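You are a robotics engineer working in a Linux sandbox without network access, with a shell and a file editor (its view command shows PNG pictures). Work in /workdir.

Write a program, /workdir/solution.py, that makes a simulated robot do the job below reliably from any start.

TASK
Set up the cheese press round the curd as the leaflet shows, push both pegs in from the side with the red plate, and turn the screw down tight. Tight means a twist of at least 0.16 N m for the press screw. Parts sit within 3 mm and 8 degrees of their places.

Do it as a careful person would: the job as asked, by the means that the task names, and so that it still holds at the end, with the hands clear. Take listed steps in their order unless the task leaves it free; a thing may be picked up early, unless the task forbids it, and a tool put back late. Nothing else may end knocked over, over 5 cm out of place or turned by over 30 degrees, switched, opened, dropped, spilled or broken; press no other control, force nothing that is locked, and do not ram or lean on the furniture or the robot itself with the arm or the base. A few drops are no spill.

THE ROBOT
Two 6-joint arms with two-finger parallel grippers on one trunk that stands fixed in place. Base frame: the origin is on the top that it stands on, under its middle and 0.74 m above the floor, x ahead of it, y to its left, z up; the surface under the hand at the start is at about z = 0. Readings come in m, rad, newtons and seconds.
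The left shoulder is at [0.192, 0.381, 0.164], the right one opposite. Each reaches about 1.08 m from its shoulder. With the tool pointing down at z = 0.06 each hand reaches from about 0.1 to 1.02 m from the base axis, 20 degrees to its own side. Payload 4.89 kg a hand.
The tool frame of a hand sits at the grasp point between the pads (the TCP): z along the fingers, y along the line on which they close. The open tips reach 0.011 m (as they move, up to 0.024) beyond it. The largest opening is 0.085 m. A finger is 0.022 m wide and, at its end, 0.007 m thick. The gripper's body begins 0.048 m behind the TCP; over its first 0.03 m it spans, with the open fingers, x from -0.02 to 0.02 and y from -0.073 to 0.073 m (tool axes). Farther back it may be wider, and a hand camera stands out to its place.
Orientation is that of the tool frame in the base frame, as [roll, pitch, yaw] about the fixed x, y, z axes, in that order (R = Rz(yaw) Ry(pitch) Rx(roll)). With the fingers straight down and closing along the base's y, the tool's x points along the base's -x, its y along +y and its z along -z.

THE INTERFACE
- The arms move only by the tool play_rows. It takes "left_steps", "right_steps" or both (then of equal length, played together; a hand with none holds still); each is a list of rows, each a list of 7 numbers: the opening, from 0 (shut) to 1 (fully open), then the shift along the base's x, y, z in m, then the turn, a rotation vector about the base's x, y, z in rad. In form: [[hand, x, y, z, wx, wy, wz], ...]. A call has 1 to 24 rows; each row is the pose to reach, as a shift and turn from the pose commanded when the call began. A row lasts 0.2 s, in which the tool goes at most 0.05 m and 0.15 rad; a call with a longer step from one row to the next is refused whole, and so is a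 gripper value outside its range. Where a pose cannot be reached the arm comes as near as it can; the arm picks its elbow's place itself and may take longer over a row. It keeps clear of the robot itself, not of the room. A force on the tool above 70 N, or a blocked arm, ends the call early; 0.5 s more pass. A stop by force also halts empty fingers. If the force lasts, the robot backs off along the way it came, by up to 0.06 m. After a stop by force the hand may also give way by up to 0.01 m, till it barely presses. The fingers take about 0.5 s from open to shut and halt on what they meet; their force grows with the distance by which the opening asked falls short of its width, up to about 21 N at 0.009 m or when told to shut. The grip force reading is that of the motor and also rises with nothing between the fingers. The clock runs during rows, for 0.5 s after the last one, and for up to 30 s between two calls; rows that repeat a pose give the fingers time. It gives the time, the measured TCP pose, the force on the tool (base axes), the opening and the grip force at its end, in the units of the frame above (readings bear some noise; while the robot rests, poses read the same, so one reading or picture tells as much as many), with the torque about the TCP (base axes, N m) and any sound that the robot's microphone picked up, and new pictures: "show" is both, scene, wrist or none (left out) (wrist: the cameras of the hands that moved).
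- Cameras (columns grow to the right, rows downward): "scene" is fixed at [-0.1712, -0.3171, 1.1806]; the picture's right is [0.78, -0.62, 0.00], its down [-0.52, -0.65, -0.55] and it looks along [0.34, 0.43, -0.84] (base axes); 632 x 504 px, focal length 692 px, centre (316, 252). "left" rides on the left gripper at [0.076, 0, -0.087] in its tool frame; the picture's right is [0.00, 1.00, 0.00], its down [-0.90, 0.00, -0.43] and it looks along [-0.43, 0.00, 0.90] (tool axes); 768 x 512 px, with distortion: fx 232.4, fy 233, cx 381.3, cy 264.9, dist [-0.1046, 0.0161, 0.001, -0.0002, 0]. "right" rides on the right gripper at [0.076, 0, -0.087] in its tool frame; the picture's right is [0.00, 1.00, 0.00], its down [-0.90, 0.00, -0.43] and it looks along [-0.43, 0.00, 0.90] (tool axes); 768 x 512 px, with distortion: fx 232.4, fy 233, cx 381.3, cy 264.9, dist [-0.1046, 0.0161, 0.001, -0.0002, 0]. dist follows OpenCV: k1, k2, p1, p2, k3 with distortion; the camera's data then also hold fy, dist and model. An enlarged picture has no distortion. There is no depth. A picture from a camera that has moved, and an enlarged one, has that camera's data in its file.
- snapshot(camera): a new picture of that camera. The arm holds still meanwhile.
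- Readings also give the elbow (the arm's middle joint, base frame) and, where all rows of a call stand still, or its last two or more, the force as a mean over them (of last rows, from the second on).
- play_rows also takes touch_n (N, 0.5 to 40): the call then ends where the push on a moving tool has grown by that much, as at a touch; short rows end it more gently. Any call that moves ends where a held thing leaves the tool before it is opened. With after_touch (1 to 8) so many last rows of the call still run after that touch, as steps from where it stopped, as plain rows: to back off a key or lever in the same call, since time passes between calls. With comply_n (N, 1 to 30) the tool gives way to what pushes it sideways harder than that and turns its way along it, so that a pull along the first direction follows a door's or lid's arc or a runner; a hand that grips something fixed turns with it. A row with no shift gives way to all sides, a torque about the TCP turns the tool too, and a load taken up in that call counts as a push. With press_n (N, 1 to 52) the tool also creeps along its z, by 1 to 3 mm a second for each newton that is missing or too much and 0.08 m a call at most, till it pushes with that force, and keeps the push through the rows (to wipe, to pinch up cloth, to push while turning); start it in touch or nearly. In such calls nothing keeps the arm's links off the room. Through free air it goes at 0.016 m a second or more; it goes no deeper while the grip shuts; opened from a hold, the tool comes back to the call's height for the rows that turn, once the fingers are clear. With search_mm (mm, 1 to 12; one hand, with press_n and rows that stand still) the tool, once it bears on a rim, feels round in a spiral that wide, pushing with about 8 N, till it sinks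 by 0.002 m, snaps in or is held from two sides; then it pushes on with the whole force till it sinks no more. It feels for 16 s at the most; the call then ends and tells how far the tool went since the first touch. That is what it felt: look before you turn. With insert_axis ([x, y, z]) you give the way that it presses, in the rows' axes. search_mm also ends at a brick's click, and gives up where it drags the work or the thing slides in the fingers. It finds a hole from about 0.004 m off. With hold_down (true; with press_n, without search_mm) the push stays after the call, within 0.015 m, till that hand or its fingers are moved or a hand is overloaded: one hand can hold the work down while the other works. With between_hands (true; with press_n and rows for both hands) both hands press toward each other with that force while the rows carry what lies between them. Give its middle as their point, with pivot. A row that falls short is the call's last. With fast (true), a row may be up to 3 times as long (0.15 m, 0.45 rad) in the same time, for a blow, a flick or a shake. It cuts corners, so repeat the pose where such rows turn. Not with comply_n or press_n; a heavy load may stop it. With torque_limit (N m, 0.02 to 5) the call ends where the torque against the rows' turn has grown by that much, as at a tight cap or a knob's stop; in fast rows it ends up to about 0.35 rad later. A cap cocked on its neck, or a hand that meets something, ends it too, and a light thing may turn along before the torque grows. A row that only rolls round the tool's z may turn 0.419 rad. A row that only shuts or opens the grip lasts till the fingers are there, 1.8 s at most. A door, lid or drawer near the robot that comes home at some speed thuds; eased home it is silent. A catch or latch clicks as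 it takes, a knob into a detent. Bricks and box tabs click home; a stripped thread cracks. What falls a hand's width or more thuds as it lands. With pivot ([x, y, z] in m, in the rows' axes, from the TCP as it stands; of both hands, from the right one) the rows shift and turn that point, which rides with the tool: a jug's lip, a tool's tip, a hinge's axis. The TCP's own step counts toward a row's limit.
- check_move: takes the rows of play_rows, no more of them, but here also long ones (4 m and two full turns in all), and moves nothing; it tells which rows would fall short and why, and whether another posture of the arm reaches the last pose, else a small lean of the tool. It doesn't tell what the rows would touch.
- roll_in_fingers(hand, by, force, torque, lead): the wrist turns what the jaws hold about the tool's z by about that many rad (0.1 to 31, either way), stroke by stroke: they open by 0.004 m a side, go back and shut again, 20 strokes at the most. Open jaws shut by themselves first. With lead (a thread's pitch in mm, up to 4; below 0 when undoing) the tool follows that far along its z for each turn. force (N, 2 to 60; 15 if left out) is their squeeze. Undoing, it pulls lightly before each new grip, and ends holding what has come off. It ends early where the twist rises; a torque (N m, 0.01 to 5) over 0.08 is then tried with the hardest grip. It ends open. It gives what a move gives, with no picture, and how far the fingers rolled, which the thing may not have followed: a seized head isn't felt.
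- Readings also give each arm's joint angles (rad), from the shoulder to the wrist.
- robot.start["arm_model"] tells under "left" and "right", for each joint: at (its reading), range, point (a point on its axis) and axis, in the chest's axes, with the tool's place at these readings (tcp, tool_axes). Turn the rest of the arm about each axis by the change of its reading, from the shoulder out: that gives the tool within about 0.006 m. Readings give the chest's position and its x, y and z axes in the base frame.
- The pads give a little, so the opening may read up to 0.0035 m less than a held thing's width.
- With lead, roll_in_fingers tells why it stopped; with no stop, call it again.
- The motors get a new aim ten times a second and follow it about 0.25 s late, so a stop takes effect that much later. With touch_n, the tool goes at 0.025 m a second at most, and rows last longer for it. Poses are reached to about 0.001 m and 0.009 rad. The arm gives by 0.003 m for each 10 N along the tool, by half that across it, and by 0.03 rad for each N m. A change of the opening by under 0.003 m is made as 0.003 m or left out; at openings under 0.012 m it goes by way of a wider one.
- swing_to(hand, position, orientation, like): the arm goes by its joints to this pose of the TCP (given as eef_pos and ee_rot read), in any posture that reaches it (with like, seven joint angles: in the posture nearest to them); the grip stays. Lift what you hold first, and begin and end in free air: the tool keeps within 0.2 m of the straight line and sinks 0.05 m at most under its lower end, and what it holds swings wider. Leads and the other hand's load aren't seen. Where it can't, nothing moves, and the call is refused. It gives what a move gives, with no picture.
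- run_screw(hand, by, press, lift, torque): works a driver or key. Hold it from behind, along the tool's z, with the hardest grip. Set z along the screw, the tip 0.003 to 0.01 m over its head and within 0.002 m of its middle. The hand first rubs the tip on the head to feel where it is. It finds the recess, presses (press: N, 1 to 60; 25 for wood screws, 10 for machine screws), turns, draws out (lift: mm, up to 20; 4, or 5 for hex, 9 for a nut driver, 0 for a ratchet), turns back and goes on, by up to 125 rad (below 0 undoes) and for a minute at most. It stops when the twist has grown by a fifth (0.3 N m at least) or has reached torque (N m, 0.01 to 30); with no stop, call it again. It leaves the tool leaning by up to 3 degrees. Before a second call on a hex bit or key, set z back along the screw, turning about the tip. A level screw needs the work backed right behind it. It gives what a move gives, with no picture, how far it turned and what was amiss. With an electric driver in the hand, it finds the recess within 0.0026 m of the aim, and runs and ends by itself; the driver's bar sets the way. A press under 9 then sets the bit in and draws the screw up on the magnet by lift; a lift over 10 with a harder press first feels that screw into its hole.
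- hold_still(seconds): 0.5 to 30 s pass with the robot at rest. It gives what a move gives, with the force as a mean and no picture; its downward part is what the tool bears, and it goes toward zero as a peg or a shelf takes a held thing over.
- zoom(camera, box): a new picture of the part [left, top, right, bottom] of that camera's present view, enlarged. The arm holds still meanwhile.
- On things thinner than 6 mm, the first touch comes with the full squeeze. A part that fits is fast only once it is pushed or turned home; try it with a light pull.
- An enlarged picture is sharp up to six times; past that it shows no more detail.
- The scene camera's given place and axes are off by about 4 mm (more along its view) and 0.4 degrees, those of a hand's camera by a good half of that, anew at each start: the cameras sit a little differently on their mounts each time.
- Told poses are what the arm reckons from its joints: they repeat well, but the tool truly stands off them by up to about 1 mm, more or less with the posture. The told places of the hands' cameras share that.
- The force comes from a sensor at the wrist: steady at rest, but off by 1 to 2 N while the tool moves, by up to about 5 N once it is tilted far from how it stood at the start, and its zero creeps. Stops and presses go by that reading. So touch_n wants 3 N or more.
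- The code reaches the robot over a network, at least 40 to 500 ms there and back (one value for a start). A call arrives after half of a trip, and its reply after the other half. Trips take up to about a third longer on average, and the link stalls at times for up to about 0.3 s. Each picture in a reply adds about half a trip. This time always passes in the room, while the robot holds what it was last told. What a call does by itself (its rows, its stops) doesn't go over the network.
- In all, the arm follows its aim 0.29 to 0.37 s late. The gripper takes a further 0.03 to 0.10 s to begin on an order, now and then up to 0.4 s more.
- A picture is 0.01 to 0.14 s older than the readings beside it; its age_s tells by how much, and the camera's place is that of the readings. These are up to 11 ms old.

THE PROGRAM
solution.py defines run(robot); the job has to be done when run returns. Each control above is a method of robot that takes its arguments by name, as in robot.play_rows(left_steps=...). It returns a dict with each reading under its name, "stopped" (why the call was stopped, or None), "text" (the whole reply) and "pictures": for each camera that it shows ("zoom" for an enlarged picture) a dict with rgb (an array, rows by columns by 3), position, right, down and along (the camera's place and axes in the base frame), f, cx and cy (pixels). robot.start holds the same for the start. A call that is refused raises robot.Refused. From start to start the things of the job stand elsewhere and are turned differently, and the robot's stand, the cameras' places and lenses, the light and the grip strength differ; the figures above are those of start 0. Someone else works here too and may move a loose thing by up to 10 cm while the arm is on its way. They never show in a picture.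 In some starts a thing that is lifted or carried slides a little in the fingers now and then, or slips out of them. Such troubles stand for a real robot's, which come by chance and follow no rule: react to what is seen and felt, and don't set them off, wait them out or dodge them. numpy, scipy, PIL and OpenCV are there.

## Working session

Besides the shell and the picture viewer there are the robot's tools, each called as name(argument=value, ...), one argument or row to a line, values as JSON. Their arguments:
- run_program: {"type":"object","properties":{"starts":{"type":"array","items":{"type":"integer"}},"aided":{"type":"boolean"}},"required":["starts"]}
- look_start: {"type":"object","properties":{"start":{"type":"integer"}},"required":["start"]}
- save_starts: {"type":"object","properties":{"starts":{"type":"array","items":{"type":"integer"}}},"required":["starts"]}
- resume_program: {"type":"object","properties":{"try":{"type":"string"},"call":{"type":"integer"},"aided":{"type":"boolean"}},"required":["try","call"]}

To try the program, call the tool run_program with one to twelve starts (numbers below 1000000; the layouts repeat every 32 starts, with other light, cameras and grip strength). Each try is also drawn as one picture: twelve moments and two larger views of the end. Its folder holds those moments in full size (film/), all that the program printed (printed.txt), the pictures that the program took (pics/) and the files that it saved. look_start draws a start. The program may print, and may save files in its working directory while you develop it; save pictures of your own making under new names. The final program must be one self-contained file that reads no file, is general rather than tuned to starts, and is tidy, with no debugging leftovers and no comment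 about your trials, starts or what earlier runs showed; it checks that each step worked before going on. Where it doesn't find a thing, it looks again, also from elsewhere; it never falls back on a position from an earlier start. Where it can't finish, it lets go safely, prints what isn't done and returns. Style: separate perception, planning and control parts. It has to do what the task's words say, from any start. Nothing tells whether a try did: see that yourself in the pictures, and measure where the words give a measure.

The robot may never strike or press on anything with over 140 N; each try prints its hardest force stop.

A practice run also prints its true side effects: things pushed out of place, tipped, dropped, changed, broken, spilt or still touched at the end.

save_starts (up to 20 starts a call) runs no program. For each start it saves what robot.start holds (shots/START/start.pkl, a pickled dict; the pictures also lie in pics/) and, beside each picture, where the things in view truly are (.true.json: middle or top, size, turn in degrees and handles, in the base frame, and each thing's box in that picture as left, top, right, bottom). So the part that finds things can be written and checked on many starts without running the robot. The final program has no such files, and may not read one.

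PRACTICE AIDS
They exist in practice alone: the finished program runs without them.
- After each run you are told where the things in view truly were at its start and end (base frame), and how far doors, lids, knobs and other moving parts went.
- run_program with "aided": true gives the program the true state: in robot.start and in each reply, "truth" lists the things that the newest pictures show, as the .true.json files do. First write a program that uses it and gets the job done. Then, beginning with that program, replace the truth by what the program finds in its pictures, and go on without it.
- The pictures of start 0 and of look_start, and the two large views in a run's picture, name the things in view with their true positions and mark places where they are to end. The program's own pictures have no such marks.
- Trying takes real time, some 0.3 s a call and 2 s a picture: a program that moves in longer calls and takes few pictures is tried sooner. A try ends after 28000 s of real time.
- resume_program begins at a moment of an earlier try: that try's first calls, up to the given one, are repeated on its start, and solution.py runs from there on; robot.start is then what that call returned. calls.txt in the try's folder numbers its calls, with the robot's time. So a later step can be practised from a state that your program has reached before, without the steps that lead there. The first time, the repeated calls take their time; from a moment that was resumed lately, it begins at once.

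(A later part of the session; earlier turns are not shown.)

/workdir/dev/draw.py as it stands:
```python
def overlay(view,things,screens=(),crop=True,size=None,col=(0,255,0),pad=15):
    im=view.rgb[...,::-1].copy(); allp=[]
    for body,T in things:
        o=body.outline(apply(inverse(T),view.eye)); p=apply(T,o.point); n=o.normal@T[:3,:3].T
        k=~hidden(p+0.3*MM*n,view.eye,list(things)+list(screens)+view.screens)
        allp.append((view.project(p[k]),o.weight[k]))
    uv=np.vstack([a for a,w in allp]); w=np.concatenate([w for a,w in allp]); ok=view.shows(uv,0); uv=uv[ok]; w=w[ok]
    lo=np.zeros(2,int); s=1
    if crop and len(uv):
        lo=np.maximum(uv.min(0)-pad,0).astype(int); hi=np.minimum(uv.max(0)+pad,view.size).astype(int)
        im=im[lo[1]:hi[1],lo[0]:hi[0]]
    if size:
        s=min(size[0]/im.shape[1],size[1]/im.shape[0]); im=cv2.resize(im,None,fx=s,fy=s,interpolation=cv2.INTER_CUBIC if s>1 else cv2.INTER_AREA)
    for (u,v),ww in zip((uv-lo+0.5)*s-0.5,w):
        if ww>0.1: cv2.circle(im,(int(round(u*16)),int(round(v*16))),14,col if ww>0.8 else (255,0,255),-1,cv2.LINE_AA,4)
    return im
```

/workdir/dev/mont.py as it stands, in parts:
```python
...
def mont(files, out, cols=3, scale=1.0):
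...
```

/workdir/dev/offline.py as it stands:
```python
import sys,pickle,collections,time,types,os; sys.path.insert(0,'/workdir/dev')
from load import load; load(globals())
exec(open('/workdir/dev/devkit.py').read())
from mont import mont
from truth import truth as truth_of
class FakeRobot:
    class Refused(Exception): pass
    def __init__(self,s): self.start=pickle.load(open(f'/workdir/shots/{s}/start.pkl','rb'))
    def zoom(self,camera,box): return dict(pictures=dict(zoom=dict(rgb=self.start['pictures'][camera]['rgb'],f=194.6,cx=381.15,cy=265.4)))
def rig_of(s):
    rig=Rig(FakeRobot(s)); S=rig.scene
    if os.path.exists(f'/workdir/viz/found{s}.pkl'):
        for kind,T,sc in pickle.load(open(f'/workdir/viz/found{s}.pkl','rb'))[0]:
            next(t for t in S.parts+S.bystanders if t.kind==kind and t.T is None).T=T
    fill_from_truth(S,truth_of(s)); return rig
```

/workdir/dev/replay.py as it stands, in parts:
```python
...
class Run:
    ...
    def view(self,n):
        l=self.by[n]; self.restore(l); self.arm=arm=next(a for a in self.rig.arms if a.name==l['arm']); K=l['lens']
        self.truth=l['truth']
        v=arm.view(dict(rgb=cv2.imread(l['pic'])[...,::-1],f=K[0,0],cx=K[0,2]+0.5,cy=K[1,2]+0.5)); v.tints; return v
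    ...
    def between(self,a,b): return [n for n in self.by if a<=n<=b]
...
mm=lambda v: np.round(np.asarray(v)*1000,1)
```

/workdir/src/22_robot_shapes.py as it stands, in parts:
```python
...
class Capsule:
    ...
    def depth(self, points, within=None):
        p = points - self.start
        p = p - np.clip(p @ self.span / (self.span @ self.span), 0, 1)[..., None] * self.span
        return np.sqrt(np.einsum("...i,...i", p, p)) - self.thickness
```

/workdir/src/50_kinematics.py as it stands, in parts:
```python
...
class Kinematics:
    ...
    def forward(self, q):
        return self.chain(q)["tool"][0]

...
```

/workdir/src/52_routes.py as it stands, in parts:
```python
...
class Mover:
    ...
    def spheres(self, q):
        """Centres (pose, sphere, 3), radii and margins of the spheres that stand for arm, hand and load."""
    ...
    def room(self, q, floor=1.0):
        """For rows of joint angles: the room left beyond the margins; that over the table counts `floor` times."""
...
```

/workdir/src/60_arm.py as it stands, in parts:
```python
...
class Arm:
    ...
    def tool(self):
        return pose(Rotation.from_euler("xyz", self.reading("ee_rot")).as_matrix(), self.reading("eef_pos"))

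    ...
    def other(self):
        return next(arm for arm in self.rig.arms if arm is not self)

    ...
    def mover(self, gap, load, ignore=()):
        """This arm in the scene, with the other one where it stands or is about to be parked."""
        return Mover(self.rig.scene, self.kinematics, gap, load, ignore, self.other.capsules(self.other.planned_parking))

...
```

```bash
cd /workdir; cat dev/devkit.py | head -70; cat src/30_camera.py
```

```text
# ---- development helpers (not part of the final program)
import pickle, sys, time
sys.path.insert(0,'/workdir/dev')
exec(open('/workdir/dev/draw.py').read())
NAMES={'cheese press base':'base','whey dish':'dish','drainer':'drainer','round curd':'curd','mould hoop':'hoop','follower':'follower','pressure block':'block','press post':'post','cross beam':'beam','locking peg':'peg','press screw':'screw'}
ALL={**NAMES,'leaflet':'leaflet','post holder':'holder','peg rest':'rest','curd saucer':'saucer'}
def truth_pose(t):
    kind=ALL[t['name']]; b=BODIES[kind]; yaw=np.radians(t['yaw']); tilt=np.radians(t['tilt'])
    if kind=='peg': R=turn(Z,yaw)@turn(X,np.radians(84.6))
    elif kind=='screw' and tilt>1: R=turn(Z,yaw)@turn(X,tilt)
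    else: R=turn(Z,yaw)
    T=shift(t['centre'])@R@shift(-b.middle)
    return shift(-lowest_point(kind,T)*Z)@T
def fill_from_truth(scene,truth):
    shape=np.round((scene.HIGH-scene.LOW)/scene.CELL).astype(int)[:2]
    H=np.zeros(shape); gx,gy=np.meshgrid(*[scene.LOW[i]+np.arange(shape[i])*scene.CELL for i in (0,1)],indexing='ij')
    for t in truth:
        if t['name'] in ALL:
            k=ALL[t['name']]; th=[x for x in scene.parts+scene.bystanders if x.kind==k]
            if not any(x.T is not None and np.linalg.norm(x.middle-t['centre'])<0.03 for x in th):
                for x in th:
                    if x.T is None: x.T=truth_pose(t); break
        else:
            p=apply(inverse(shift(t['centre'])@turn(Z,np.radians(t['yaw']))),np.stack([gx,gy,0*gx],-1)); s=t['size']
            m=(np.abs(p[...,0])<s[0]/2)&(np.abs(p[...,1])<s[1]/2)
            H=np.where(m,np.maximum(H,t['foot_top_z'][1]),H)
    scene.set_clutter(H); scene.left_edge=max(0.475,scene.base.T[1,3]+0.5)
def fmt(T): return f"{np.round(T[:3,3]*1000,1)} z{np.round(T[:3,2],3)} yaw {np.degrees(np.arctan2(T[1,0],T[0,0])):.1f}"
# ======================================================================================
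# Perception: pictures, and fitting the models' edges to them
# ======================================================================================


# Ranges of warmth, greenness and brightness, as logarithms relative to the table's colour.
COLOURS = {"table": ((-0.14, 0.17), (-0.05, 0.05), (-1.0, 0.6)), "blue": ((-2, -0.14), (-0.12, 0.06), (-3, 1)),
           "green": ((-2, 0.1), (0.12, 1), (-2, 1)), "red": ((0.3, 3), (-1, -0.13), (-2, 1)),
           "wood": ((0.42, 1.3), (0.005, 0.17), (-1.0, 1)), "brass": ((0.35, 3), (0.0, 0.5), (-1.4, 1)),
           "brown": ((0.48, 1.4), (-0.12, -0.005), (-1.6, 0.1)), "cream": ((0.36, 0.72), (0.0, 0.09), (-0.6, 1)),
           "white": ((0.17, 0.5), (-0.04, 0.03), (-0.9, 1)), "paper": ((0.2, 0.7), (-0.04, 0.07), (-0.3, 1)),
           "steel": ((0.15, 0.62), (-0.045, 0.035), (-2, 1)), "black": ((-0.1, 0.58), (-0.08, 0.05), (-3, -0.55))}
COLOUR_SOFTNESS = (0.1, 0.025, 0.2)


def tints_of(rgb):
    r, g, b = np.moveaxis(np.log(np.asarray(rgb, np.float32) + 10), -1, 0)
    return np.stack([r - b, g - (r + b) / 2, (r + g + b) / 3], -1)


def likeness(tints, colour):
    """How well tints go with a colour, from 0 to 1."""
    (low, high), soft = np.float32(COLOURS[colour]).T, np.float32(COLOUR_SOFTNESS)
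    a, b, c = np.moveaxis(np.clip(np.minimum(tints - low, high - tints) / soft + 0.5, 0, 1), -1, 0)
    return a * b * c


class Camera:
    """A hand's camera: its lens, how it truly sits on its mount, and the tint in which it shows the table."""

    def __init__(self, picture):
        self.size = np.array(picture["rgb"].shape[1::-1])
        self.lens = np.array([[picture["f"], 0, picture["cx"]], [0, picture.get("fy", picture["f"]), picture["cy"]], [0, 0, 1]])
        self.distortion = np.array(picture.get("dist", np.zeros(5)), float)
        self.correction, self.calibrated = np.eye(4), False
        self.doubt = np.array([2.5 * MM] * 3 + [0.004] * 3)
        self.samples = []
        self.learn_table(picture["rgb"])

    def box_round(self, points):
        """The part of the plain picture to enlarge: round points in the mount's frame, or else all that is clear of the fingers."""
        low, high = self.size * [0.125, 0], self.size * [0.875, 0.75]
        if points is not None:
            points = np.maximum(apply(inverse(self.correction), points), [-np.inf, -np.inf, 0.01])
            pixels = cv2.projectPoints(points, np.zeros(3), np.zeros(3), self.lens, self.distortion)[0][:, 0]
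            low, high = np.clip([pixels.min(0), pixels.max(0)], 0, self.size)
        half = self.size * np.clip(((high - low) / self.size).max(), 1 / 6, 1) / 2
        middle = np.clip((low + high) / 2, half, self.size - half)
        return [int(round(v)) for v in (*(middle - half), *(middle + half))]

    def learn_table(self, rgb):
        tints = tints_of(rgb[::6, ::6]).reshape(-1, 3)
        self.samples.append(tints[(tints[:, 0] < -0.1) & (tints[:, 2] > 4.2)])

    def table_tint(self, tints):
        """The table's tint in one picture, whose exposure is its own."""
        table = np.median(np.vstack(self.samples), 0)
        tints = tints[::4, ::4].reshape(-1, 3)
        alike = (np.abs(tints - table) < (0.08, 0.03, 0.8)).all(1)
        return np.float32([*table[:2], np.percentile(tints[alike, 2], 60) if alike.mean() > 0.03 else table[2]])


class View:
    """One undistorted picture with its camera, the tools' poses and the robot's shapes at that moment."""

    def __init__(self, picture, camera, told, tools, screens):
        self.rgb = np.ascontiguousarray(picture["rgb"], np.uint8)
        self.camera, self.told, self.tools, self.screens = camera, told, tools, screens
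        self.lens = np.array([[picture["f"], 0, picture["cx"] - 0.5], [0, picture["f"], picture["cy"] - 0.5], [0, 0, 1]])
        self.size = np.array(self.rgb.shape[1::-1])

    @property
    def pose(self):
        return self.told @ self.camera.correction

    @property
    def eye(self):
        return self.pose[:3, 3]

    @cached_property
    def tints(self):
        tints = tints_of(cv2.GaussianBlur(self.rgb, (0, 0), 0.8))
        return tints - self.camera.table_tint(tints)

    @cached_property
    def unscreened(self):
        """A mask of the pixels that show no part of the robot."""
        columns, rows = np.meshgrid(*[np.arange(3.5, n, 8) for n in self.size])
        rays = unit(np.stack([columns, rows, 1 + 0 * rows], -1).reshape(-1, 3) @ (self.pose[:3, :3] @ np.linalg.inv(self.lens)).T)
        far = np.minimum(self.eye[2] / np.maximum(-rays[:, 2], 1e-3), 0.85)[:, None]
        robot = hidden(self.eye + far * rays, self.eye, self.screens) | hidden(self.eye + 0.16 * rays, self.eye, self.screens)
        robot = cv2.dilate(robot.reshape(rows.shape).astype(np.float32), np.ones((3, 3)))
        return 1 - cv2.resize(robot, tuple(self.size), interpolation=cv2.INTER_LINEAR).round()

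    def project(self, points):
        """Pixel positions of points; far outside the picture for those behind the camera."""
        p = apply(inverse(self.pose), points) @ self.lens.T
        return np.where(p[..., 2:] > 0.01, p[..., :2] / np.maximum(p[..., 2:], 0.01), -1e4)

    def shows(self, pixels, border=2):
        return np.all((pixels >= border) & (pixels <= self.size - 1 - border), -1)

    def colours_at(self, pixels, blur):
        """Colours at rows of pixel positions, in the picture smoothed by `blur` pixels."""
        low = np.maximum(pixels.min((0, 1)) - 3 * blur - 2, 0).astype(int)
        high = (pixels.max((0, 1)) + 3 * blur + 3).astype(int)
        part = cv2.GaussianBlur(self.rgb[low[1]:high[1], low[0]:high[0]].astype(np.float32), (0, 0), blur)
        return cv2.remap(part, (pixels - low).astype(np.float32), None, cv2.INTER_LINEAR, borderMode=cv2.BORDER_REPLICATE)


class Guess:
    """A body's pose, in the base frame or in the frame of the tool that carries it.

    `doubt` holds the spreads of its shift and turn along the axes of `pivot`."""

    def __init__(self, body, T, doubt, pivot=None, carrier=None):
        self.body, self.T, self.carrier = body, T, carrier
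        self.doubt = np.asarray(doubt, float)
        self.pivot = shift(apply(T, body.middle)) if pivot is None else pivot
        self.moved = np.zeros(6)
        self.support, self.seen = 0.0, 0.0

    def carried(self, view, T):
        return view.tools[self.carrier] @ T if self.carrier else T

    def move(self, step):
        self.T = self.pivot @ shift(step[:3]) @ turn(step[3:]) @ inverse(self.pivot) @ self.T
        self.pivot = self.pivot @ shift(step[:3])
        self.moved += step


Probes = namedtuple("Probes", "point slope weight scale offsets strength")


def probe_edges(view, body, T, screens, span):
    """Look for edges in the picture, up to `span` to each side of the body's visible outline."""
    outline = body.outline(apply(inverse(T), view.eye))
    point, tangent, normal = apply(T, outline.point), outline.tangent @ T[:3, :3].T, outline.normal @ T[:3, :3].T
    keep = view.shows(view.project(point), 4)
    keep[keep] = ~hidden(point[keep] + 0.3 * MM * normal[keep], view.eye, [(body, T)] + screens)
    if keep.sum() < 4:
        return None
    point, tangent, weight = point[keep], tangent[keep], outline.weight[keep]
    pixel = view.project(point)
    motion = np.stack([(view.project(point + 1e-5 * axis) - pixel) / 1e-5 for axis in np.eye(3)], -1)
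    along = np.einsum("nij,nj->ni", motion, tangent)
    across = unit(along)[:, ::-1] * [1, -1]
    slope = np.einsum("ni,nij->nj", across, motion)
    scale = np.linalg.norm(slope, axis=1)
    weight = weight * np.clip(np.linalg.norm(along, axis=1) / scale, 0, 1)

    reach = max(span * np.median(scale), 4.0)
    stride = max(reach / 24, 0.5)
    ticks = np.arange(-int(reach / stride) - 2, int(reach / stride) + 3) * stride
    rung = unit(along) * max(stride, min(0.4 * MM * np.median(scale), 2.5))
    ladders = np.vstack([(pixel + k * rung)[:, None] + ticks[:, None] * across[:, None] for k in (-1, 0, 1)])
    profile = np.log(view.colours_at(ladders, max(stride, 0.7)).reshape(3, len(pixel), -1, 3).mean(0) + 25)
    change = (profile[:, 2:] - profile[:, :-2]) / (2 * stride) * max(stride, 1.0)
    bright = change.mean(-1)
    contrast = np.sqrt(bright ** 2 + 3 * np.sum((change - bright[..., None]) ** 2, -1))
    before, here, after = contrast[:, :-2], contrast[:, 1:-1], contrast[:, 2:]
    peaks = np.where((here > before) & (here >= after), here, 0)
    best = np.argsort(-peaks, axis=1)[:, :6]
    before, here, after, peaks = (np.take_along_axis(a, best, 1) for a in (before, here, after, peaks))
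    offsets = ticks[2:-2][best] + stride * np.clip(0.5 * (after - before) / (2 * here - before - after + 1e-9), -1, 1)
    strength = peaks ** 2 / (peaks ** 2 + 0.025 ** 2) * np.sqrt(peaks / (peaks.max(1, keepdims=True) + 1e-9))
    return Probes(point, slope, weight, scale * outline.roughness[keep], offsets, strength)


def twist_slopes(probes, pivot):
    """How each probe's edge moves in the picture with a shift and turn along the pivot's axes."""
    lever = np.cross(probes.point - pivot[:3, 3], probes.slope)
    return np.hstack([probes.slope @ pivot[:3, :3], lever @ pivot[:3, :3]])


def fit_edges(guesses, views, scenery=(), spans=(6 * MM, 2.5 * MM, MM), cameras=()):
    """Move the guesses (and correct the given cameras) till their edges meet those in the views.

    Each guess is left with `support`, the share of its outline that was found."""
    doubt = np.concatenate([g.doubt for g in guesses] + [c.doubt for c in cameras])
    corrected = np.zeros(6 * len(cameras))
    for span in spans:
        found, rows, owner = [], [], []
        for view, (i, guess) in itertools.product(views, enumerate(guesses)):
            screens = [(g.body, g.carried(view, g.T)) for g in guesses if g is not guess] + list(scenery) + view.screens
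            probes = probe_edges(view, guess.body, guess.carried(view, guess.T), screens, span)
            if probes is not None:
                row = np.zeros((len(probes.point), len(doubt)))
                row[:, 6 * i:6 * i + 6] = twist_slopes(probes, guess.carried(view, guess.pivot))
                if view.camera in cameras:
                    column = 6 * (len(guesses) + cameras.index(view.camera))
                    row[:, column:column + 6] = -twist_slopes(probes, view.pose)
                found.append(probes)
                rows.append(row)
                owner += [i] * len(row)
        if not found:
            for guess in guesses:
                guess.support = guess.seen = 0.0
            return guesses
        probes, slopes, owner = join(found), np.vstack(rows), np.array(owner)
        moved = np.concatenate([g.moved for g in guesses] + [corrected])
        noise = np.hypot(0.4 * MM * probes.scale, 1.0)
        step = np.zeros(len(doubt))
        for width in np.geomspace(0.6 * span, 0.15 * span, 14):
            sigma = np.maximum(width * probes.scale, 0.9)
            share = probes.strength * np.exp(-0.5 * ((probes.offsets - (slopes @ step)[:, None]) / sigma[:, None]) ** 2)
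            total = share.sum(1)
            target = np.sum(share * probes.offsets, 1) / (total + 1e-12)
            weight = probes.weight * total / (total + 0.15) / (noise ** 2 + sigma ** 2)
            step = np.linalg.solve((slopes.T * weight) @ slopes + np.diag(doubt ** -2),
                                   slopes.T @ (weight * target) - moved * doubt ** -2)
        miss = np.abs(probes.offsets - (slopes @ step)[:, None]) / np.maximum(0.5 * MM * probes.scale, 1.2)[:, None]
        met = np.max(np.minimum(1.5 * probes.strength, 1) * np.exp(-0.5 * miss ** 4), 1)
        for i, guess in enumerate(guesses):
            guess.move(step[6 * i:6 * i + 6])
            weight = probes.weight[owner == i]
            guess.seen = weight.sum()
            guess.support = float(weight @ met[owner == i] / (guess.seen + 5))
        corrected += step[6 * len(guesses):]
        for camera, change in zip(cameras, step[6 * len(guesses):].reshape(-1, 6)):
            camera.correction = camera.correction @ shift(change[:3]) @ turn(change[3:])
    return guesses


def colour_votes(kind, T, view, scenery):
    """For the points of a thing's surface that a view should show: their colours, and how well the view agrees."""
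    points, normals, colours = skin_of(kind)
    points, normals = apply(T, points), normals @ T[:3, :3].T
    pixels = view.project(points)
    shown = view.shows(pixels) & (np.sum(normals * unit(view.eye - points), 1) > 0.25) & colours.astype(bool)
    shown[shown] = ~hidden(points[shown] + MM * normals[shown], view.eye, [(BODIES[kind], T)] + scenery + view.screens)
    columns, rows = np.round(pixels[shown]).astype(int).T
    tints, colours = view.tints[rows, columns], colours[shown]
    votes = np.zeros(len(colours))
    for colour in set(colours):
        votes[colours == colour] = likeness(tints[colours == colour], colour)
    return colours, votes


def colour_match(kind, T, views, scenery):
    """The share of a thing's surface that has the right colour in the views."""
    votes = np.concatenate([[]] + [colour_votes(kind, T, view, scenery)[1] for view in views])
    return votes.sum() / (len(votes) + 2)
```

```bash
cd /workdir; cat > /tmp/a.py <<'EOF'
exec(open('/workdir/dev/replay.py').read())
ims=[]
for name,ns in (('036_start18',(438,440,441,453,454)),('036_start6',(475,477,478)),('036_start18',(535,))):
    R=Run(name)
    for n in ns:
        v=R.view(n); ims.append(cv2.resize(cv2.imread(R.by[n]['pic']),(768,512))); print(name,n,v.size,v.lens[0,0], np.round(R.arm.tool[:3,2],2))
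mont(ims,'/tmp/m.png',3,0.65)
EOF
python /tmp/a.py
```

```text
036_start18 438 [768 512] 518.7 [-0.23 -0.27 -0.94]
036_start18 440 [768 512] 720.7 [ 0.5   0.73 -0.47]
036_start18 441 [768 512] 194.5 [ 0.5   0.73 -0.47]
036_start18 453 [768 512] 899.7 [ 0.47  0.69 -0.55]
036_start18 454 [768 512] 194.5 [ 0.47  0.69 -0.55]
036_start6 475 [768 512] 439.1 [-0.01 -0.   -1.  ]
036_start6 477 [768 512] 517.4 [ 0.86 -0.46 -0.23]
036_start6 478 [768 512] 194.5 [ 0.86 -0.46 -0.23]
036_start18 535 [768 512] 1058.5 [ 0.48 -0.52 -0.71]
```

View /tmp/m.png

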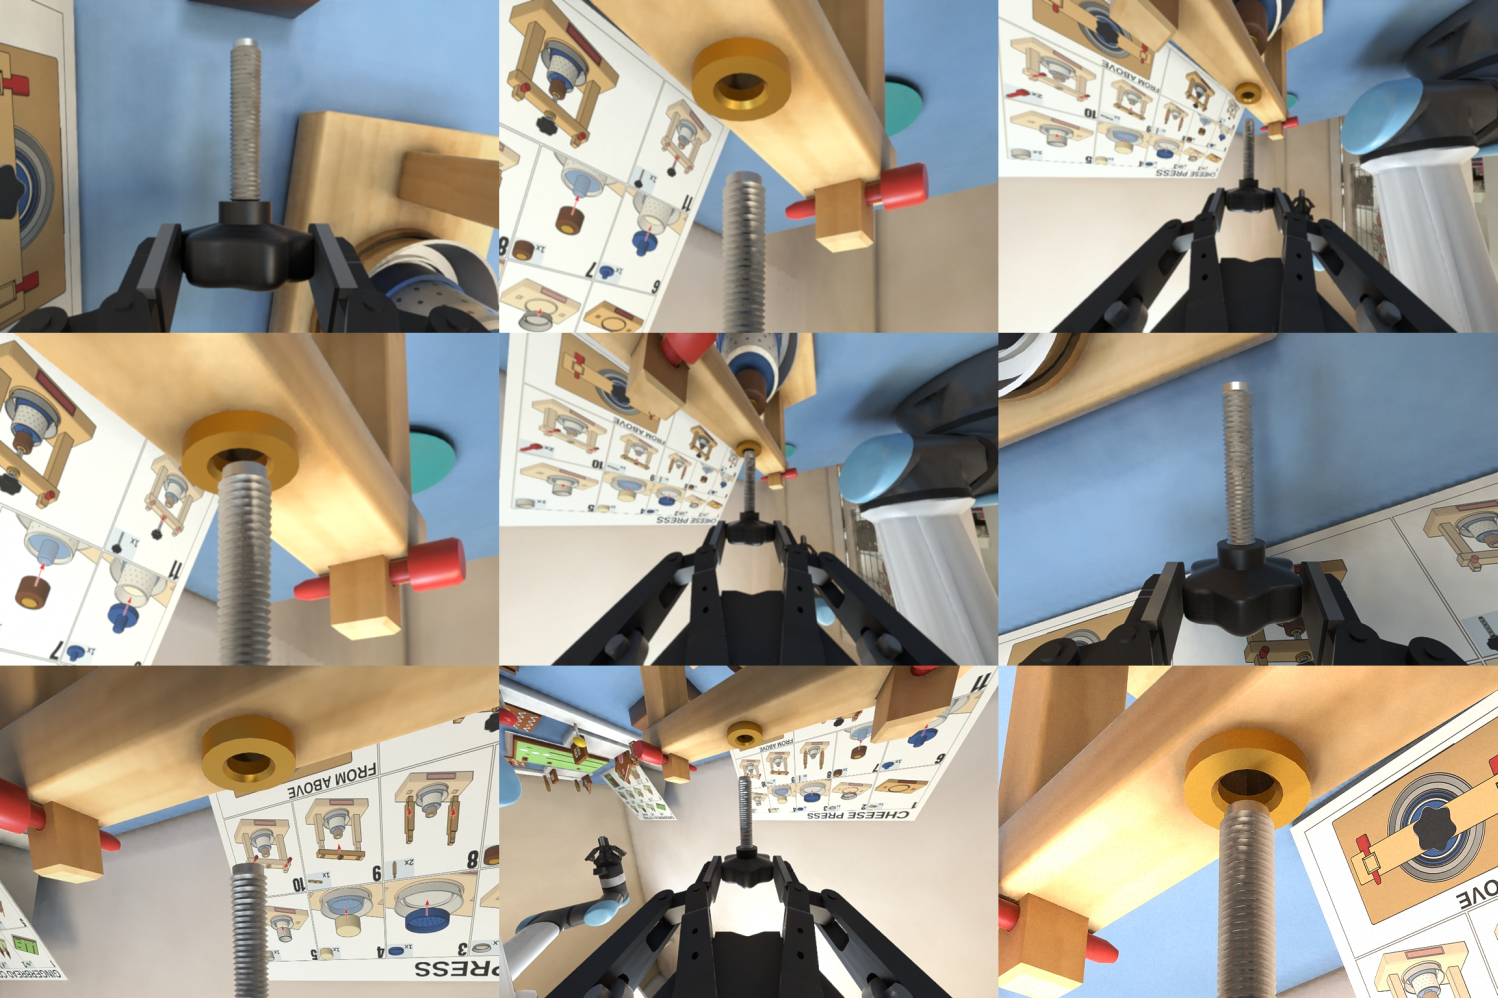

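```bash
cd /workdir; grep -a "TEXT\|SHORT\|== peg\|stopped short" runs/036_start5/log.txt runs/036_start18/log.txt runs/036_start16/log.txt | cut -c1-210; cat dev/clear_fit.py | head -60; grep -n "36[4-7]" runs/036_start8/calls.txt | cut -c1-300
```

```text
runs/036_start5/log.txt:[113 309s c148]   TEXT arm would meet the other arm; short by 0.005 m and 0.0 rad) right joints allow a turn about the tool's z of: [1.047, -0.349] chest
runs/036_start5/log.txt:[298 613s c200] == peg peg right cost 3.40 g0.00 w16/34 tilt 6 side 1 at [ 0.349 -0.289  0.006] park -1.0
runs/036_start5/log.txt:[324 658s c219] == peg peg left cost 4.56 g0.70 w16/34 tilt 44 side -1 at [ 0.131 -0.314  0.011] park -1.0
runs/036_start5/log.txt:[330 690s c226]   TEXT  would meet the robot's body; short by 0.005 m and 0.0 rad) right_eef_pos: [0.4053, -0.7095, 0.3417] right_ee_rot: [-3.136, 0.002,
runs/036_start5/log.txt:[332 691s c226]   TEXT  would meet the robot's body; short by 0.009 m and 0.0 rad) right_eef_pos: [0.4053, -0.7095, 0.3417] right_ee_rot: [-3.136, 0.002,
runs/036_start5/log.txt:[333 692s c226]   TEXT  would meet the robot's body; short by 0.003 m and 0.0 rad) right_eef_pos: [0.4053, -0.7095, 0.3417] right_ee_rot: [-3.136, 0.002,
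runs/036_start5/log.txt:[333 693s c226]   SHORT [-23.2  12.2  28.9] [1.57 0.7  1.7  2.82 2.22 0.95]
runs/036_start5/log.txt:[334 693s c226]   TEXT  would meet the robot's body; short by 0.004 m and 0.0 rad) right_eef_pos: [0.4053, -0.7095, 0.3417] right_ee_rot: [-3.136, 0.002,
runs/036_start5/log.txt:[335 698s c236] == peg peg left cost 4.13 g0.35 w16/34 tilt 23 side -1 at [ 0.127 -0.313  0.011] park -2.1
runs/036_start5/log.txt:[342 716s c237]   TEXT  would meet the robot's body; short by 0.007 m and 0.0 rad) right_eef_pos: [-0.0633, -0.8532, 0.3421] right_ee_rot: [-3.138, -0.00
runs/036_start5/log.txt:[343 717s c237]   TEXT  would meet the robot's body; short by 0.006 m and 0.0 rad) right_eef_pos: [-0.0633, -0.8532, 0.3421] right_ee_rot: [-3.138, -0.00
runs/036_start5/log.txt:[343 718s c237]   SHORT [-11.9   6.2  32.1] [1.45 0.64 1.6  2.47 1.9  0.94]
runs/036_start5/log.txt:[345 723s c254] == peg peg left cost 7.19 g1.85 w16/34 tilt 27 side -1 at [ 0.129 -0.314  0.011] park -1.0
runs/036_start5/log.txt:[353 754s c259]   TEXT arm would meet the other arm; short by 0.004 m and 0.0 rad) right_eef_pos: [0.4051, -0.7095, 0.3418] right_ee_rot: [3.141, -0.002,
runs/036_start5/log.txt:[353 756s c259] TROUBLE the left arm stopped short of the peg
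runs/036_start5/log.txt:[354 760s c282] == peg peg left cost 6.85 g1.15 w16/34 tilt 23 side -1 at [ 0.129 -0.314  0.011] park -2.1
runs/036_start5/log.txt:[362 803s c288]   TEXT  would meet the robot's body; short by 0.008 m and 0.0 rad) right_eef_pos: [-0.0626, -0.8533, 0.3415] right_ee_rot: [-3.138, 0.0, 
runs/036_start5/log.txt:[363 804s c288]   TEXT  would meet the robot's body; short by 0.003 m and 0.0 rad) right_eef_pos: [-0.0626, -0.8533, 0.3415] right_ee_rot: [-3.138, 0.0, 
runs/036_start5/log.txt:[363 805s c288]   SHORT [-12.9   6.6  33.6] [ 1.45  0.64  1.6   2.48  1.9  -2.21]
runs/036_start5/log.txt:[364 805s c288]   TEXT  would meet the robot's body; short by 0.003 m and 0.0 rad) right_eef_pos: [-0.0626, -0.8533, 0.3415] right_ee_rot: [-3.138, 0.0, 
runs/036_start5/log.txt:[365 810s c318] == peg peg left cost 10.57 g1.20 w16/23 tilt 43 side -1 at [ 0.13  -0.315  0.01 ] park -1.0
runs/036_start5/log.txt:[372 852s c319]   TEXT  would meet the robot's body; short by 0.005 m and 0.0 rad) right_eef_pos: [-0.0626, -0.8533, 0.3414] right_ee_rot: [-3.138, 0.0, 
runs/036_start5/log.txt:[373 853s c319]   TEXT  would meet the robot's body; short by 0.006 m and 0.0 rad) right_eef_pos: [-0.0626, -0.8532, 0.3414] right_ee_rot: [-3.138, 0.0, 
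runs/036_start5/log.txt:[373 854s c319]   SHORT [-19.9  10.7  23.9] [1.56 0.72 1.7  2.82 2.22 0.96]
runs/036_start5/log.txt:[375 858s c351] == peg peg left cost 9.00 g1.50 w16/34 tilt 43 side -1 at [ 0.128 -0.314  0.011] park -2.1
runs/036_start5/log.txt:[380 897s c352]   TEXT  would meet the robot's body; short by 0.007 m and 0.0 rad) right_eef_pos: [-0.0625, -0.8533, 0.3415] right_ee_rot: [-3.138, 0.0, 
runs/036_start5/log.txt:[382 898s c352]   TEXT  would meet the robot's body; short by 0.011 m and 0.0 rad) right_eef_pos: [-0.0626, -0.8533, 0.3414] right_ee_rot: [-3.138, 0.0, 
runs/036_start5/log.txt:[382 900s c352]   SHORT [-9.   4.7 10.3] [ 1.57  0.7   1.71  2.82  2.22 -2.19]
runs/036_start5/log.txt:[384 904s c379] == peg peg left cost 10.42 g3.15 w16/23 tilt 27 side -1 at [ 0.13  -0.315  0.01 ] park -2.1
runs/036_start5/log.txt:[411 992s c397] == peg peg right cost 1.92 g0.35 w16/34 tilt 14 side -1 at [ 0.316 -0.124  0.008] park -1.0
runs/036_start18/log.txt:[319 637s c253] == peg peg right cost 2.49 g0.35 w16/34 tilt 26 side 1 at [ 0.144 -0.234  0.007] park -1.0
runs/036_start18/log.txt:[344 681s c281] == peg peg left cost 8.10 g3.00 w16/20 tilt 16 side -1 at [ 0.151 -0.334  0.006] park -2.1
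runs/036_start18/log.txt:[351 722s c282]   TEXT  would meet the robot's body; short by 0.011 m and 0.0 rad) right_eef_pos: [-0.0626, -0.8532, 0.3426] right_ee_rot: [-3.142, 0.002
runs/036_start18/log.txt:[351 724s c282]   SHORT [ 1.7  4.7 18.3] [1.23 0.61 1.56 2.38 1.4  1.3 ]
runs/036_start18/log.txt:[352 724s c282]   TEXT  would meet the robot's body; short by 0.003 m and 0.0 rad) right_eef_pos: [-0.0626, -0.8532, 0.3426] right_ee_rot: [-3.142, 0.002
runs/036_start18/log.txt:[352 724s c282]   SHORT [ -2.1  -5.5 -19.1] [1.23 0.61 1.56 2.38 1.4  1.3 ]
runs/036_start18/log.txt:[354 732s c306] == peg peg left cost 9.49 g2.80 w16/23 tilt 16 side -1 at [ 0.151 -0.334  0.007] park -2.1
runs/036_start18/log.txt:[360 769s c308]   TEXT  would meet the robot's body; short by 0.017 m and 0.0 rad) right_eef_pos: [-0.0627, -0.8532, 0.3423] right_ee_rot: [-3.142, 0.002
runs/036_start18/log.txt:[360 770s c308]   SHORT [ 2.4  6.  22.3] [ 1.23  0.6   1.56  2.38  1.4  -1.83]
runs/036_start18/log.txt:[363 778s c330] == peg peg left cost 10.70 g2.80 w8/26 tilt 6 side None at [ 0.151 -0.334  0.006] park -2.1
runs/036_start18/log.txt:[387 834s c336] == peg peg right cost 2.62 g0.35 w16/34 tilt 26 side -1 at [ 0.24  -0.1    0.006] park -1.0
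runs/036_start16/log.txt:[324 672s c193] == peg peg right cost 2.40 g0.35 w16/34 tilt 26 side 1 at [ 0.237 -0.24   0.006] park -1.0
runs/036_start16/log.txt:[349 714s c202] == peg peg right cost 3.21 g1.85 w16/34 tilt 20 side -1 at [ 0.391 -0.374  0.006] park -1.0
runs/036_start16/log.txt:[372 771s c223] == peg peg right cost 7.48 g2.35 w16/23 tilt 20 side -1 at [ 0.385 -0.398  0.007] park -1.0
runs/036_start16/log.txt:[396 847s c263] == peg peg left cost 8.04 g4.11 w61/68 tilt 10 side None at [ 0.39  -0.402  0.006] park -2.1
runs/036_start16/log.txt:[424 963s c302] == peg peg right cost 9.47 g4.11 w61/68 tilt 25 side None at [ 0.41  -0.409  0.007] park -1.9
runs/036_start16/log.txt:[449 1055s c337] == peg peg left cost 11.99 g3.61 w61/79 tilt 10 side None at [ 0.433 -0.413  0.007] park -1.0
runs/036_start16/log.txt:[459 1110s c337]   SHORT [ 4.5 -0.4 11.5] [ 0.96  1.11  0.69  1.94  1.46 -0.56]
runs/036_start16/log.txt:[462 1118s c338]   SHORT [ -4.7   0.9 -11.8] [ 0.96  1.04  0.69  1.86  1.45 -0.56]
runs/036_start16/log.txt:[476 1158s c379] == peg peg left cost 9.17 g3.61 w61/79 tilt 20 side None at [ 0.452 -0.412  0.007] park -2.1
runs/036_start16/log.txt:[501 1259s c415] == peg peg left cost 13.45 g4.11 w61/68 tilt 20 side None at [ 0.475 -0.42   0.006] park -1.0
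runs/036_start16/log.txt:[526 1357s c453] == peg peg right cost 12.06 g2.00 w8/26 tilt 6 side None at [ 0.497 -0.432  0.007] park -1.0
runs/036_start16/log.txt:[546 1428s c490] == peg peg right cost 10.41 g2.50 w8/15 tilt 6 side None at [ 0.497 -0.431  0.007] park -1.9
runs/036_start16/log.txt:[569 1508s c530] == peg peg right cost 11.53 g2.00 w8/26 tilt 6 side None at [ 0.497 -0.432  0.007] park -1.9
runs/036_start16/log.txt:[591 1586s c566] == peg peg left cost 12.77 g3.26 w61/79 tilt 15 side None at [ 0.497 -0.432  0.007] park -2.1
runs/036_start16/log.txt:[616 1687s c599] == peg peg right cost 10.02 g0.35 w16/34 tilt 26 side -1 at [ 0.518 -0.44   0.006] park -1.0
exec(open('/workdir/dev/offline.py').read())
P=pickle.load(open('/workdir/runs/031_start0/probes.pkl','rb')); rig=Rig(FakeRobot(0)); arms={a.name:a for a in rig.arms}
R=arms['right']; L=arms['left']
def segdist(a0,a1,b0,b1):
    # vectorised segment-segment distance by alternating projections
    u=a1-a0; v=b1-b0; w=a0-b0
    a=(u*u).sum(-1)+1e-12; b=(u*v).sum(-1); c=(v*v).sum(-1)+1e-12; d=(u*w).sum(-1); e=(v*w).sum(-1)
    s=np.clip((b*e-c*d)/np.maximum(a*c-b*b,1e-12),0,1); t=np.clip((b*s+e)/c,0,1); s=np.clip((b*t-d)/a,0,1)
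    return np.linalg.norm(w+s[...,None]*u-t[...,None]*v,axis=-1)
def men(k,q):
    c=k.chain(q); side,link,el,wr,kn=(c[n] for n in ('side','link','elbow','wrist','knuckle')); tz=c['tool'][:,:3,2]; B=k.base+0*side
    up=unit(el-B); fo=unit(wr-el)
    return dict(col=(B-0.1*Z,B+0.02*Z,0.06),sh=(B+0.038*side,B+0.158*side,0.06),up=(B+0.138*side,B+0.138*side+0.4*up,0.05),
      el=(el+0.027*side,el+0.147*side,0.055),fo=(el+0.007*side+0.01*fo,el+0.007*side+0.39*fo,0.038),w1=(wr-0.013*side,wr+0.127*side,0.04),
      w2=(kn-0.11*link,kn+0.01*link,0.04),w3=(kn-0.02*tz,kn+0.06*tz,0.04)),c['tool']
if __name__=='__main__':
  for tag in ('own','other'):
    S=[p for p in P if p[0]==tag and p[3]!='ok' and (tag=='own')==('body' in p[3])]
    q=np.array([p[2] for p in S]); oq=np.array([p[4] for p in S]); gap=np.array([p[5] for p in S])
    A,T=men(R.kinematics,q); B=men(L.kinematics,oq)[0] if tag=='other' else {k:A[k] for k in ('col','sh','up')}
    D={}
    for i in (('fo','w1','w2','w3') if tag=='own' else A):
        for j in B:
            if i=='fo' and j=='up' and tag=='own': continue
            D[i,j]=segdist(*A[i][:2],*B[j][:2])-A[i][2]-B[j][2]
    for j in B:
        d={k:[] for k in ('pad','link','body','cam')}
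        for n in range(len(S)):
            h=hand_spheres(round(gap[n]*1000)); c=apply(T[n],h[:,:3]); x=segdist(c,c,B[j][0][n],B[j][1][n])-h[:,3]-B[j][2]
            d['pad'].append(x[h[:,4]<2*MM].min()); d['link'].append(x[h[:,4]==3*MM].min()); d['body'].append(x[-6:-3].min()); d['cam'].append(x[-3:].min())
        for k in d: D[k,j]=np.array(d[k])
    keys=list(D); M=np.array([D[k] for k in keys]); w=M.argmin(0)
    print(tag)
    for i,k in enumerate(keys):
        if (w==i).sum(): print(k,(w==i).sum(),np.round(np.percentile(M[i,w==i]*1000,[0,10,50,90,100])),' all-min',np.round(np.percentile(M[i]*1000,[0,1,3])))
155:155 364.7 s play_rows
156:156 366.2 s play_rows
364:364 728.1 s play_rows
365:365 733.5 s play_rows
366:366 734.4 s play_rows
367:367 735.6 s play_rows
```

```bash
cd /workdir; cat > /tmp/a.py <<'EOF'
exec(open('/workdir/dev/replay.py').read())
exec(open('/workdir/dev/why.py').read().split("if __name__")[0].split('\n',1)[1])
R=Run('036_start8'); print(R.between(360,385))
def report(arm,q,gap,load=None):
    m=arm.mover(gap,load); c,r,mg=m.spheres(q[None]); c=c[0]; links=np.cumsum((0,)+m.LINK_SPHERES)
    names=['sh','up','el','fo','w1','w2','w3']
    lab=np.array([n for n,k in zip(names,m.LINK_SPHERES) for _ in range(k)]+[f'h{i}r{x[3]*1000:.0f}' for i,x in enumerate(m.hand)])
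    print('q',np.round(q,2),'room',mm(m.room(q)),'tool',mm(arm.kinematics.forward(q)[:3,3]),np.round(arm.kinematics.forward(q)[:3,2],2))
    out=[]
    for i,cap in enumerate(m.scene.stand+m.others):
        d=cap.depth(c)-r; s=0 if cap in m.others else links[3]; k=s+np.argmin(d[s:m.robot_spheres]); out.append((mm(d[k]),('stand' if i<len(m.scene.stand) else 'other')+str(i if i<len(m.scene.stand) else i-len(m.scene.stand)),lab[k]))
    for a in range(5):
        s=links[a+3]; D=np.linalg.norm(c[s:m.robot_spheres,None]-c[None,links[a]:links[a+1]],axis=-1)-r[s:m.robot_spheres,None]-r[None,links[a]:links[a+1]]
        k=np.unravel_index(D.argmin(),D.shape); out.append((mm(D[k]),'own '+names[a],lab[s+k[0]]))
    print(*[f'{float(d)} {a} {b}' for d,a,b in sorted(out)[:5]],sep=' | ')
v=R.view(369); arm=R.arm
report(arm,arm.joints,arm.gap,arm.load)
report(arm,np.array([1.07,0.34,1.61,0.4,2.73,-1.52]),arm.gap,arm.load)
for name,n,qs in (('036_start5',332,[[1.57,0.7,1.7,2.82,2.22,0.95]]),('036_start5',342,[[1.45,0.64,1.6,2.47,1.9,0.94]]),('036_start5',362,[[1.45,0.64,1.6,2.48,1.9,-2.21],[1.57,0.7,1.71,2.82,2.22,-2.19]]),('036_start18',351,[[1.23,0.61,1.56,2.38,1.4,1.3],[1.23,0.6,1.56,2.38,1.4,-1.83]]),('036_start16',459,[[0.96,1.11,0.69,1.94,1.46,-0.56]])):
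    R=Run(name); n=max(k for k in R.by if k<=n); v=R.view(n); print(name,n,R.arm.name, np.round(R.arm.other.joints,2))
    for q in qs: report(R.arm,np.array(q),R.arm.gap)
EOF
python /tmp/a.py; grep -a "^\[459" runs/036_start16/log.txt | cut -c1-200;  grep -a "^\[45[0-8]" runs/036_start16/log.txt | cut -c1-200
```

```text
[363, 369, 385]
q [ 1.04  0.32  1.61  0.4   2.71 -1.52] room [18.1] tool [ 337.3 -114.5  323.9] [ 0.58 -0.82 -0.01]
22.4 own w1 h221r24 | 24.8 own fo h203r6 | 131.3 other1 w3 | 152.6 other2 w2 | 182.1 other0 w3
q [ 1.07  0.34  1.61  0.4   2.73 -1.52] room [18.5] tool [ 334.3 -101.5  317.7] [ 0.61 -0.79 -0.01]
22.8 own w1 h221r24 | 24.1 own fo h203r6 | 124.8 other1 w3 | 149.2 other2 w2 | 173.3 other0 w3
036_start5 331 left [-1.   -0.15  1.72  1.58  1.58  0.01]
q [1.57 0.7  1.7  2.82 2.22 0.95] room [2.5] tool [  72.7 -288.6   64.8] [ 0.6  -0.32 -0.73]
28.9 stand6 h93r3 | 33.3 stand8 h137r6 | 36.5 stand7 h99r3 | 46.8 own w1 h217r43 | 48.4 stand2 w2
036_start5 341 left [-2.15 -0.14  1.72  1.57  1.57 -0.  ]
q [1.45 0.64 1.6  2.47 1.9  0.94] room [1.6] tool [  90.2 -292.5   61.6] [ 0.35 -0.18 -0.92]
19.2 stand8 h141r6 | 26.7 stand6 h99r3 | 28.9 stand7 h137r6 | 57.7 own w1 h217r43 | 62.8 other0 h141r6
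036_start5 361 left [-2.15 -0.15  1.72  1.57  1.57  0.  ]
q [ 1.45  0.64  1.6   2.48  1.9  -2.21] room [1.5] tool [  90.4 -294.4   63.1] [ 0.35 -0.18 -0.92]
18.2 stand8 h203r6 | 25.4 stand6 h81r3 | 28.0 stand7 h199r6 | 44.5 other0 h221r24 | 57.7 own w1 h217r43
q [ 1.57  0.7   1.71  2.82  2.22 -2.19] room [2.7] tool [  72.7 -284.3   60.5] [ 0.6  -0.32 -0.73]
31.3 stand6 h81r3 | 37.2 stand8 h199r6 | 40.8 stand7 h81r3 | 45.8 stand2 w2 | 46.8 own w1 h217r43
036_start18 350 left [-2.15 -0.15  1.72  1.57  1.57  0.  ]
q [1.23 0.61 1.56 2.38 1.4  1.3 ] room [2.8] tool [ 133.7 -312.2   78.9] [-0.09 -0.25 -0.96]
33.9 stand8 h220r24 | 36.2 stand6 h11r0 | 36.7 other0 h151r6 | 43.2 stand7 h11r0 | 66.4 own w1 h217r43
q [ 1.23  0.6   1.56  2.38  1.4  -1.83] room [3.] tool [ 133.9 -313.    86.1] [-0.09 -0.26 -0.96]
36.9 other0 h193r6 | 37.1 stand8 h193r6 | 38.8 stand6 h3r0 | 43.2 stand7 h3r0 | 66.4 own w1 h217r43
036_start16 456 left [-1.   -0.14  1.72  1.57  1.57 -0.  ]
q [ 0.96  1.11  0.69  1.94  1.46 -0.56] room [10.1] tool [ 441.5 -405.5   39.8] [-0.01 -0.18 -0.98]
65.3 own w1 h217r43 | 82.6 own fo w3 | 117.7 other0 w2 | 127.5 other1 w2 | 238.6 stand6 h147r6
[459 1110s c337]   SHORT [ 4.5 -0.4 11.5] [ 0.96  1.11  0.69  1.94  1.46 -0.56]
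[454 1102s c337]     refit peg 0.95 v1 d[0.4 1.1 0.2] r20 e[0.9 0.6 0.1]
[456 1104s c337]     refit peg 0.96 v1 d[-0.   0.   0.4] r1 e[0.9 0.6 0.5]
[458 1108s c337]     go touch 5 -> False off[ 0.1 -0.3  0.2] F[0.9 0.  1.7] gap 79.2
```

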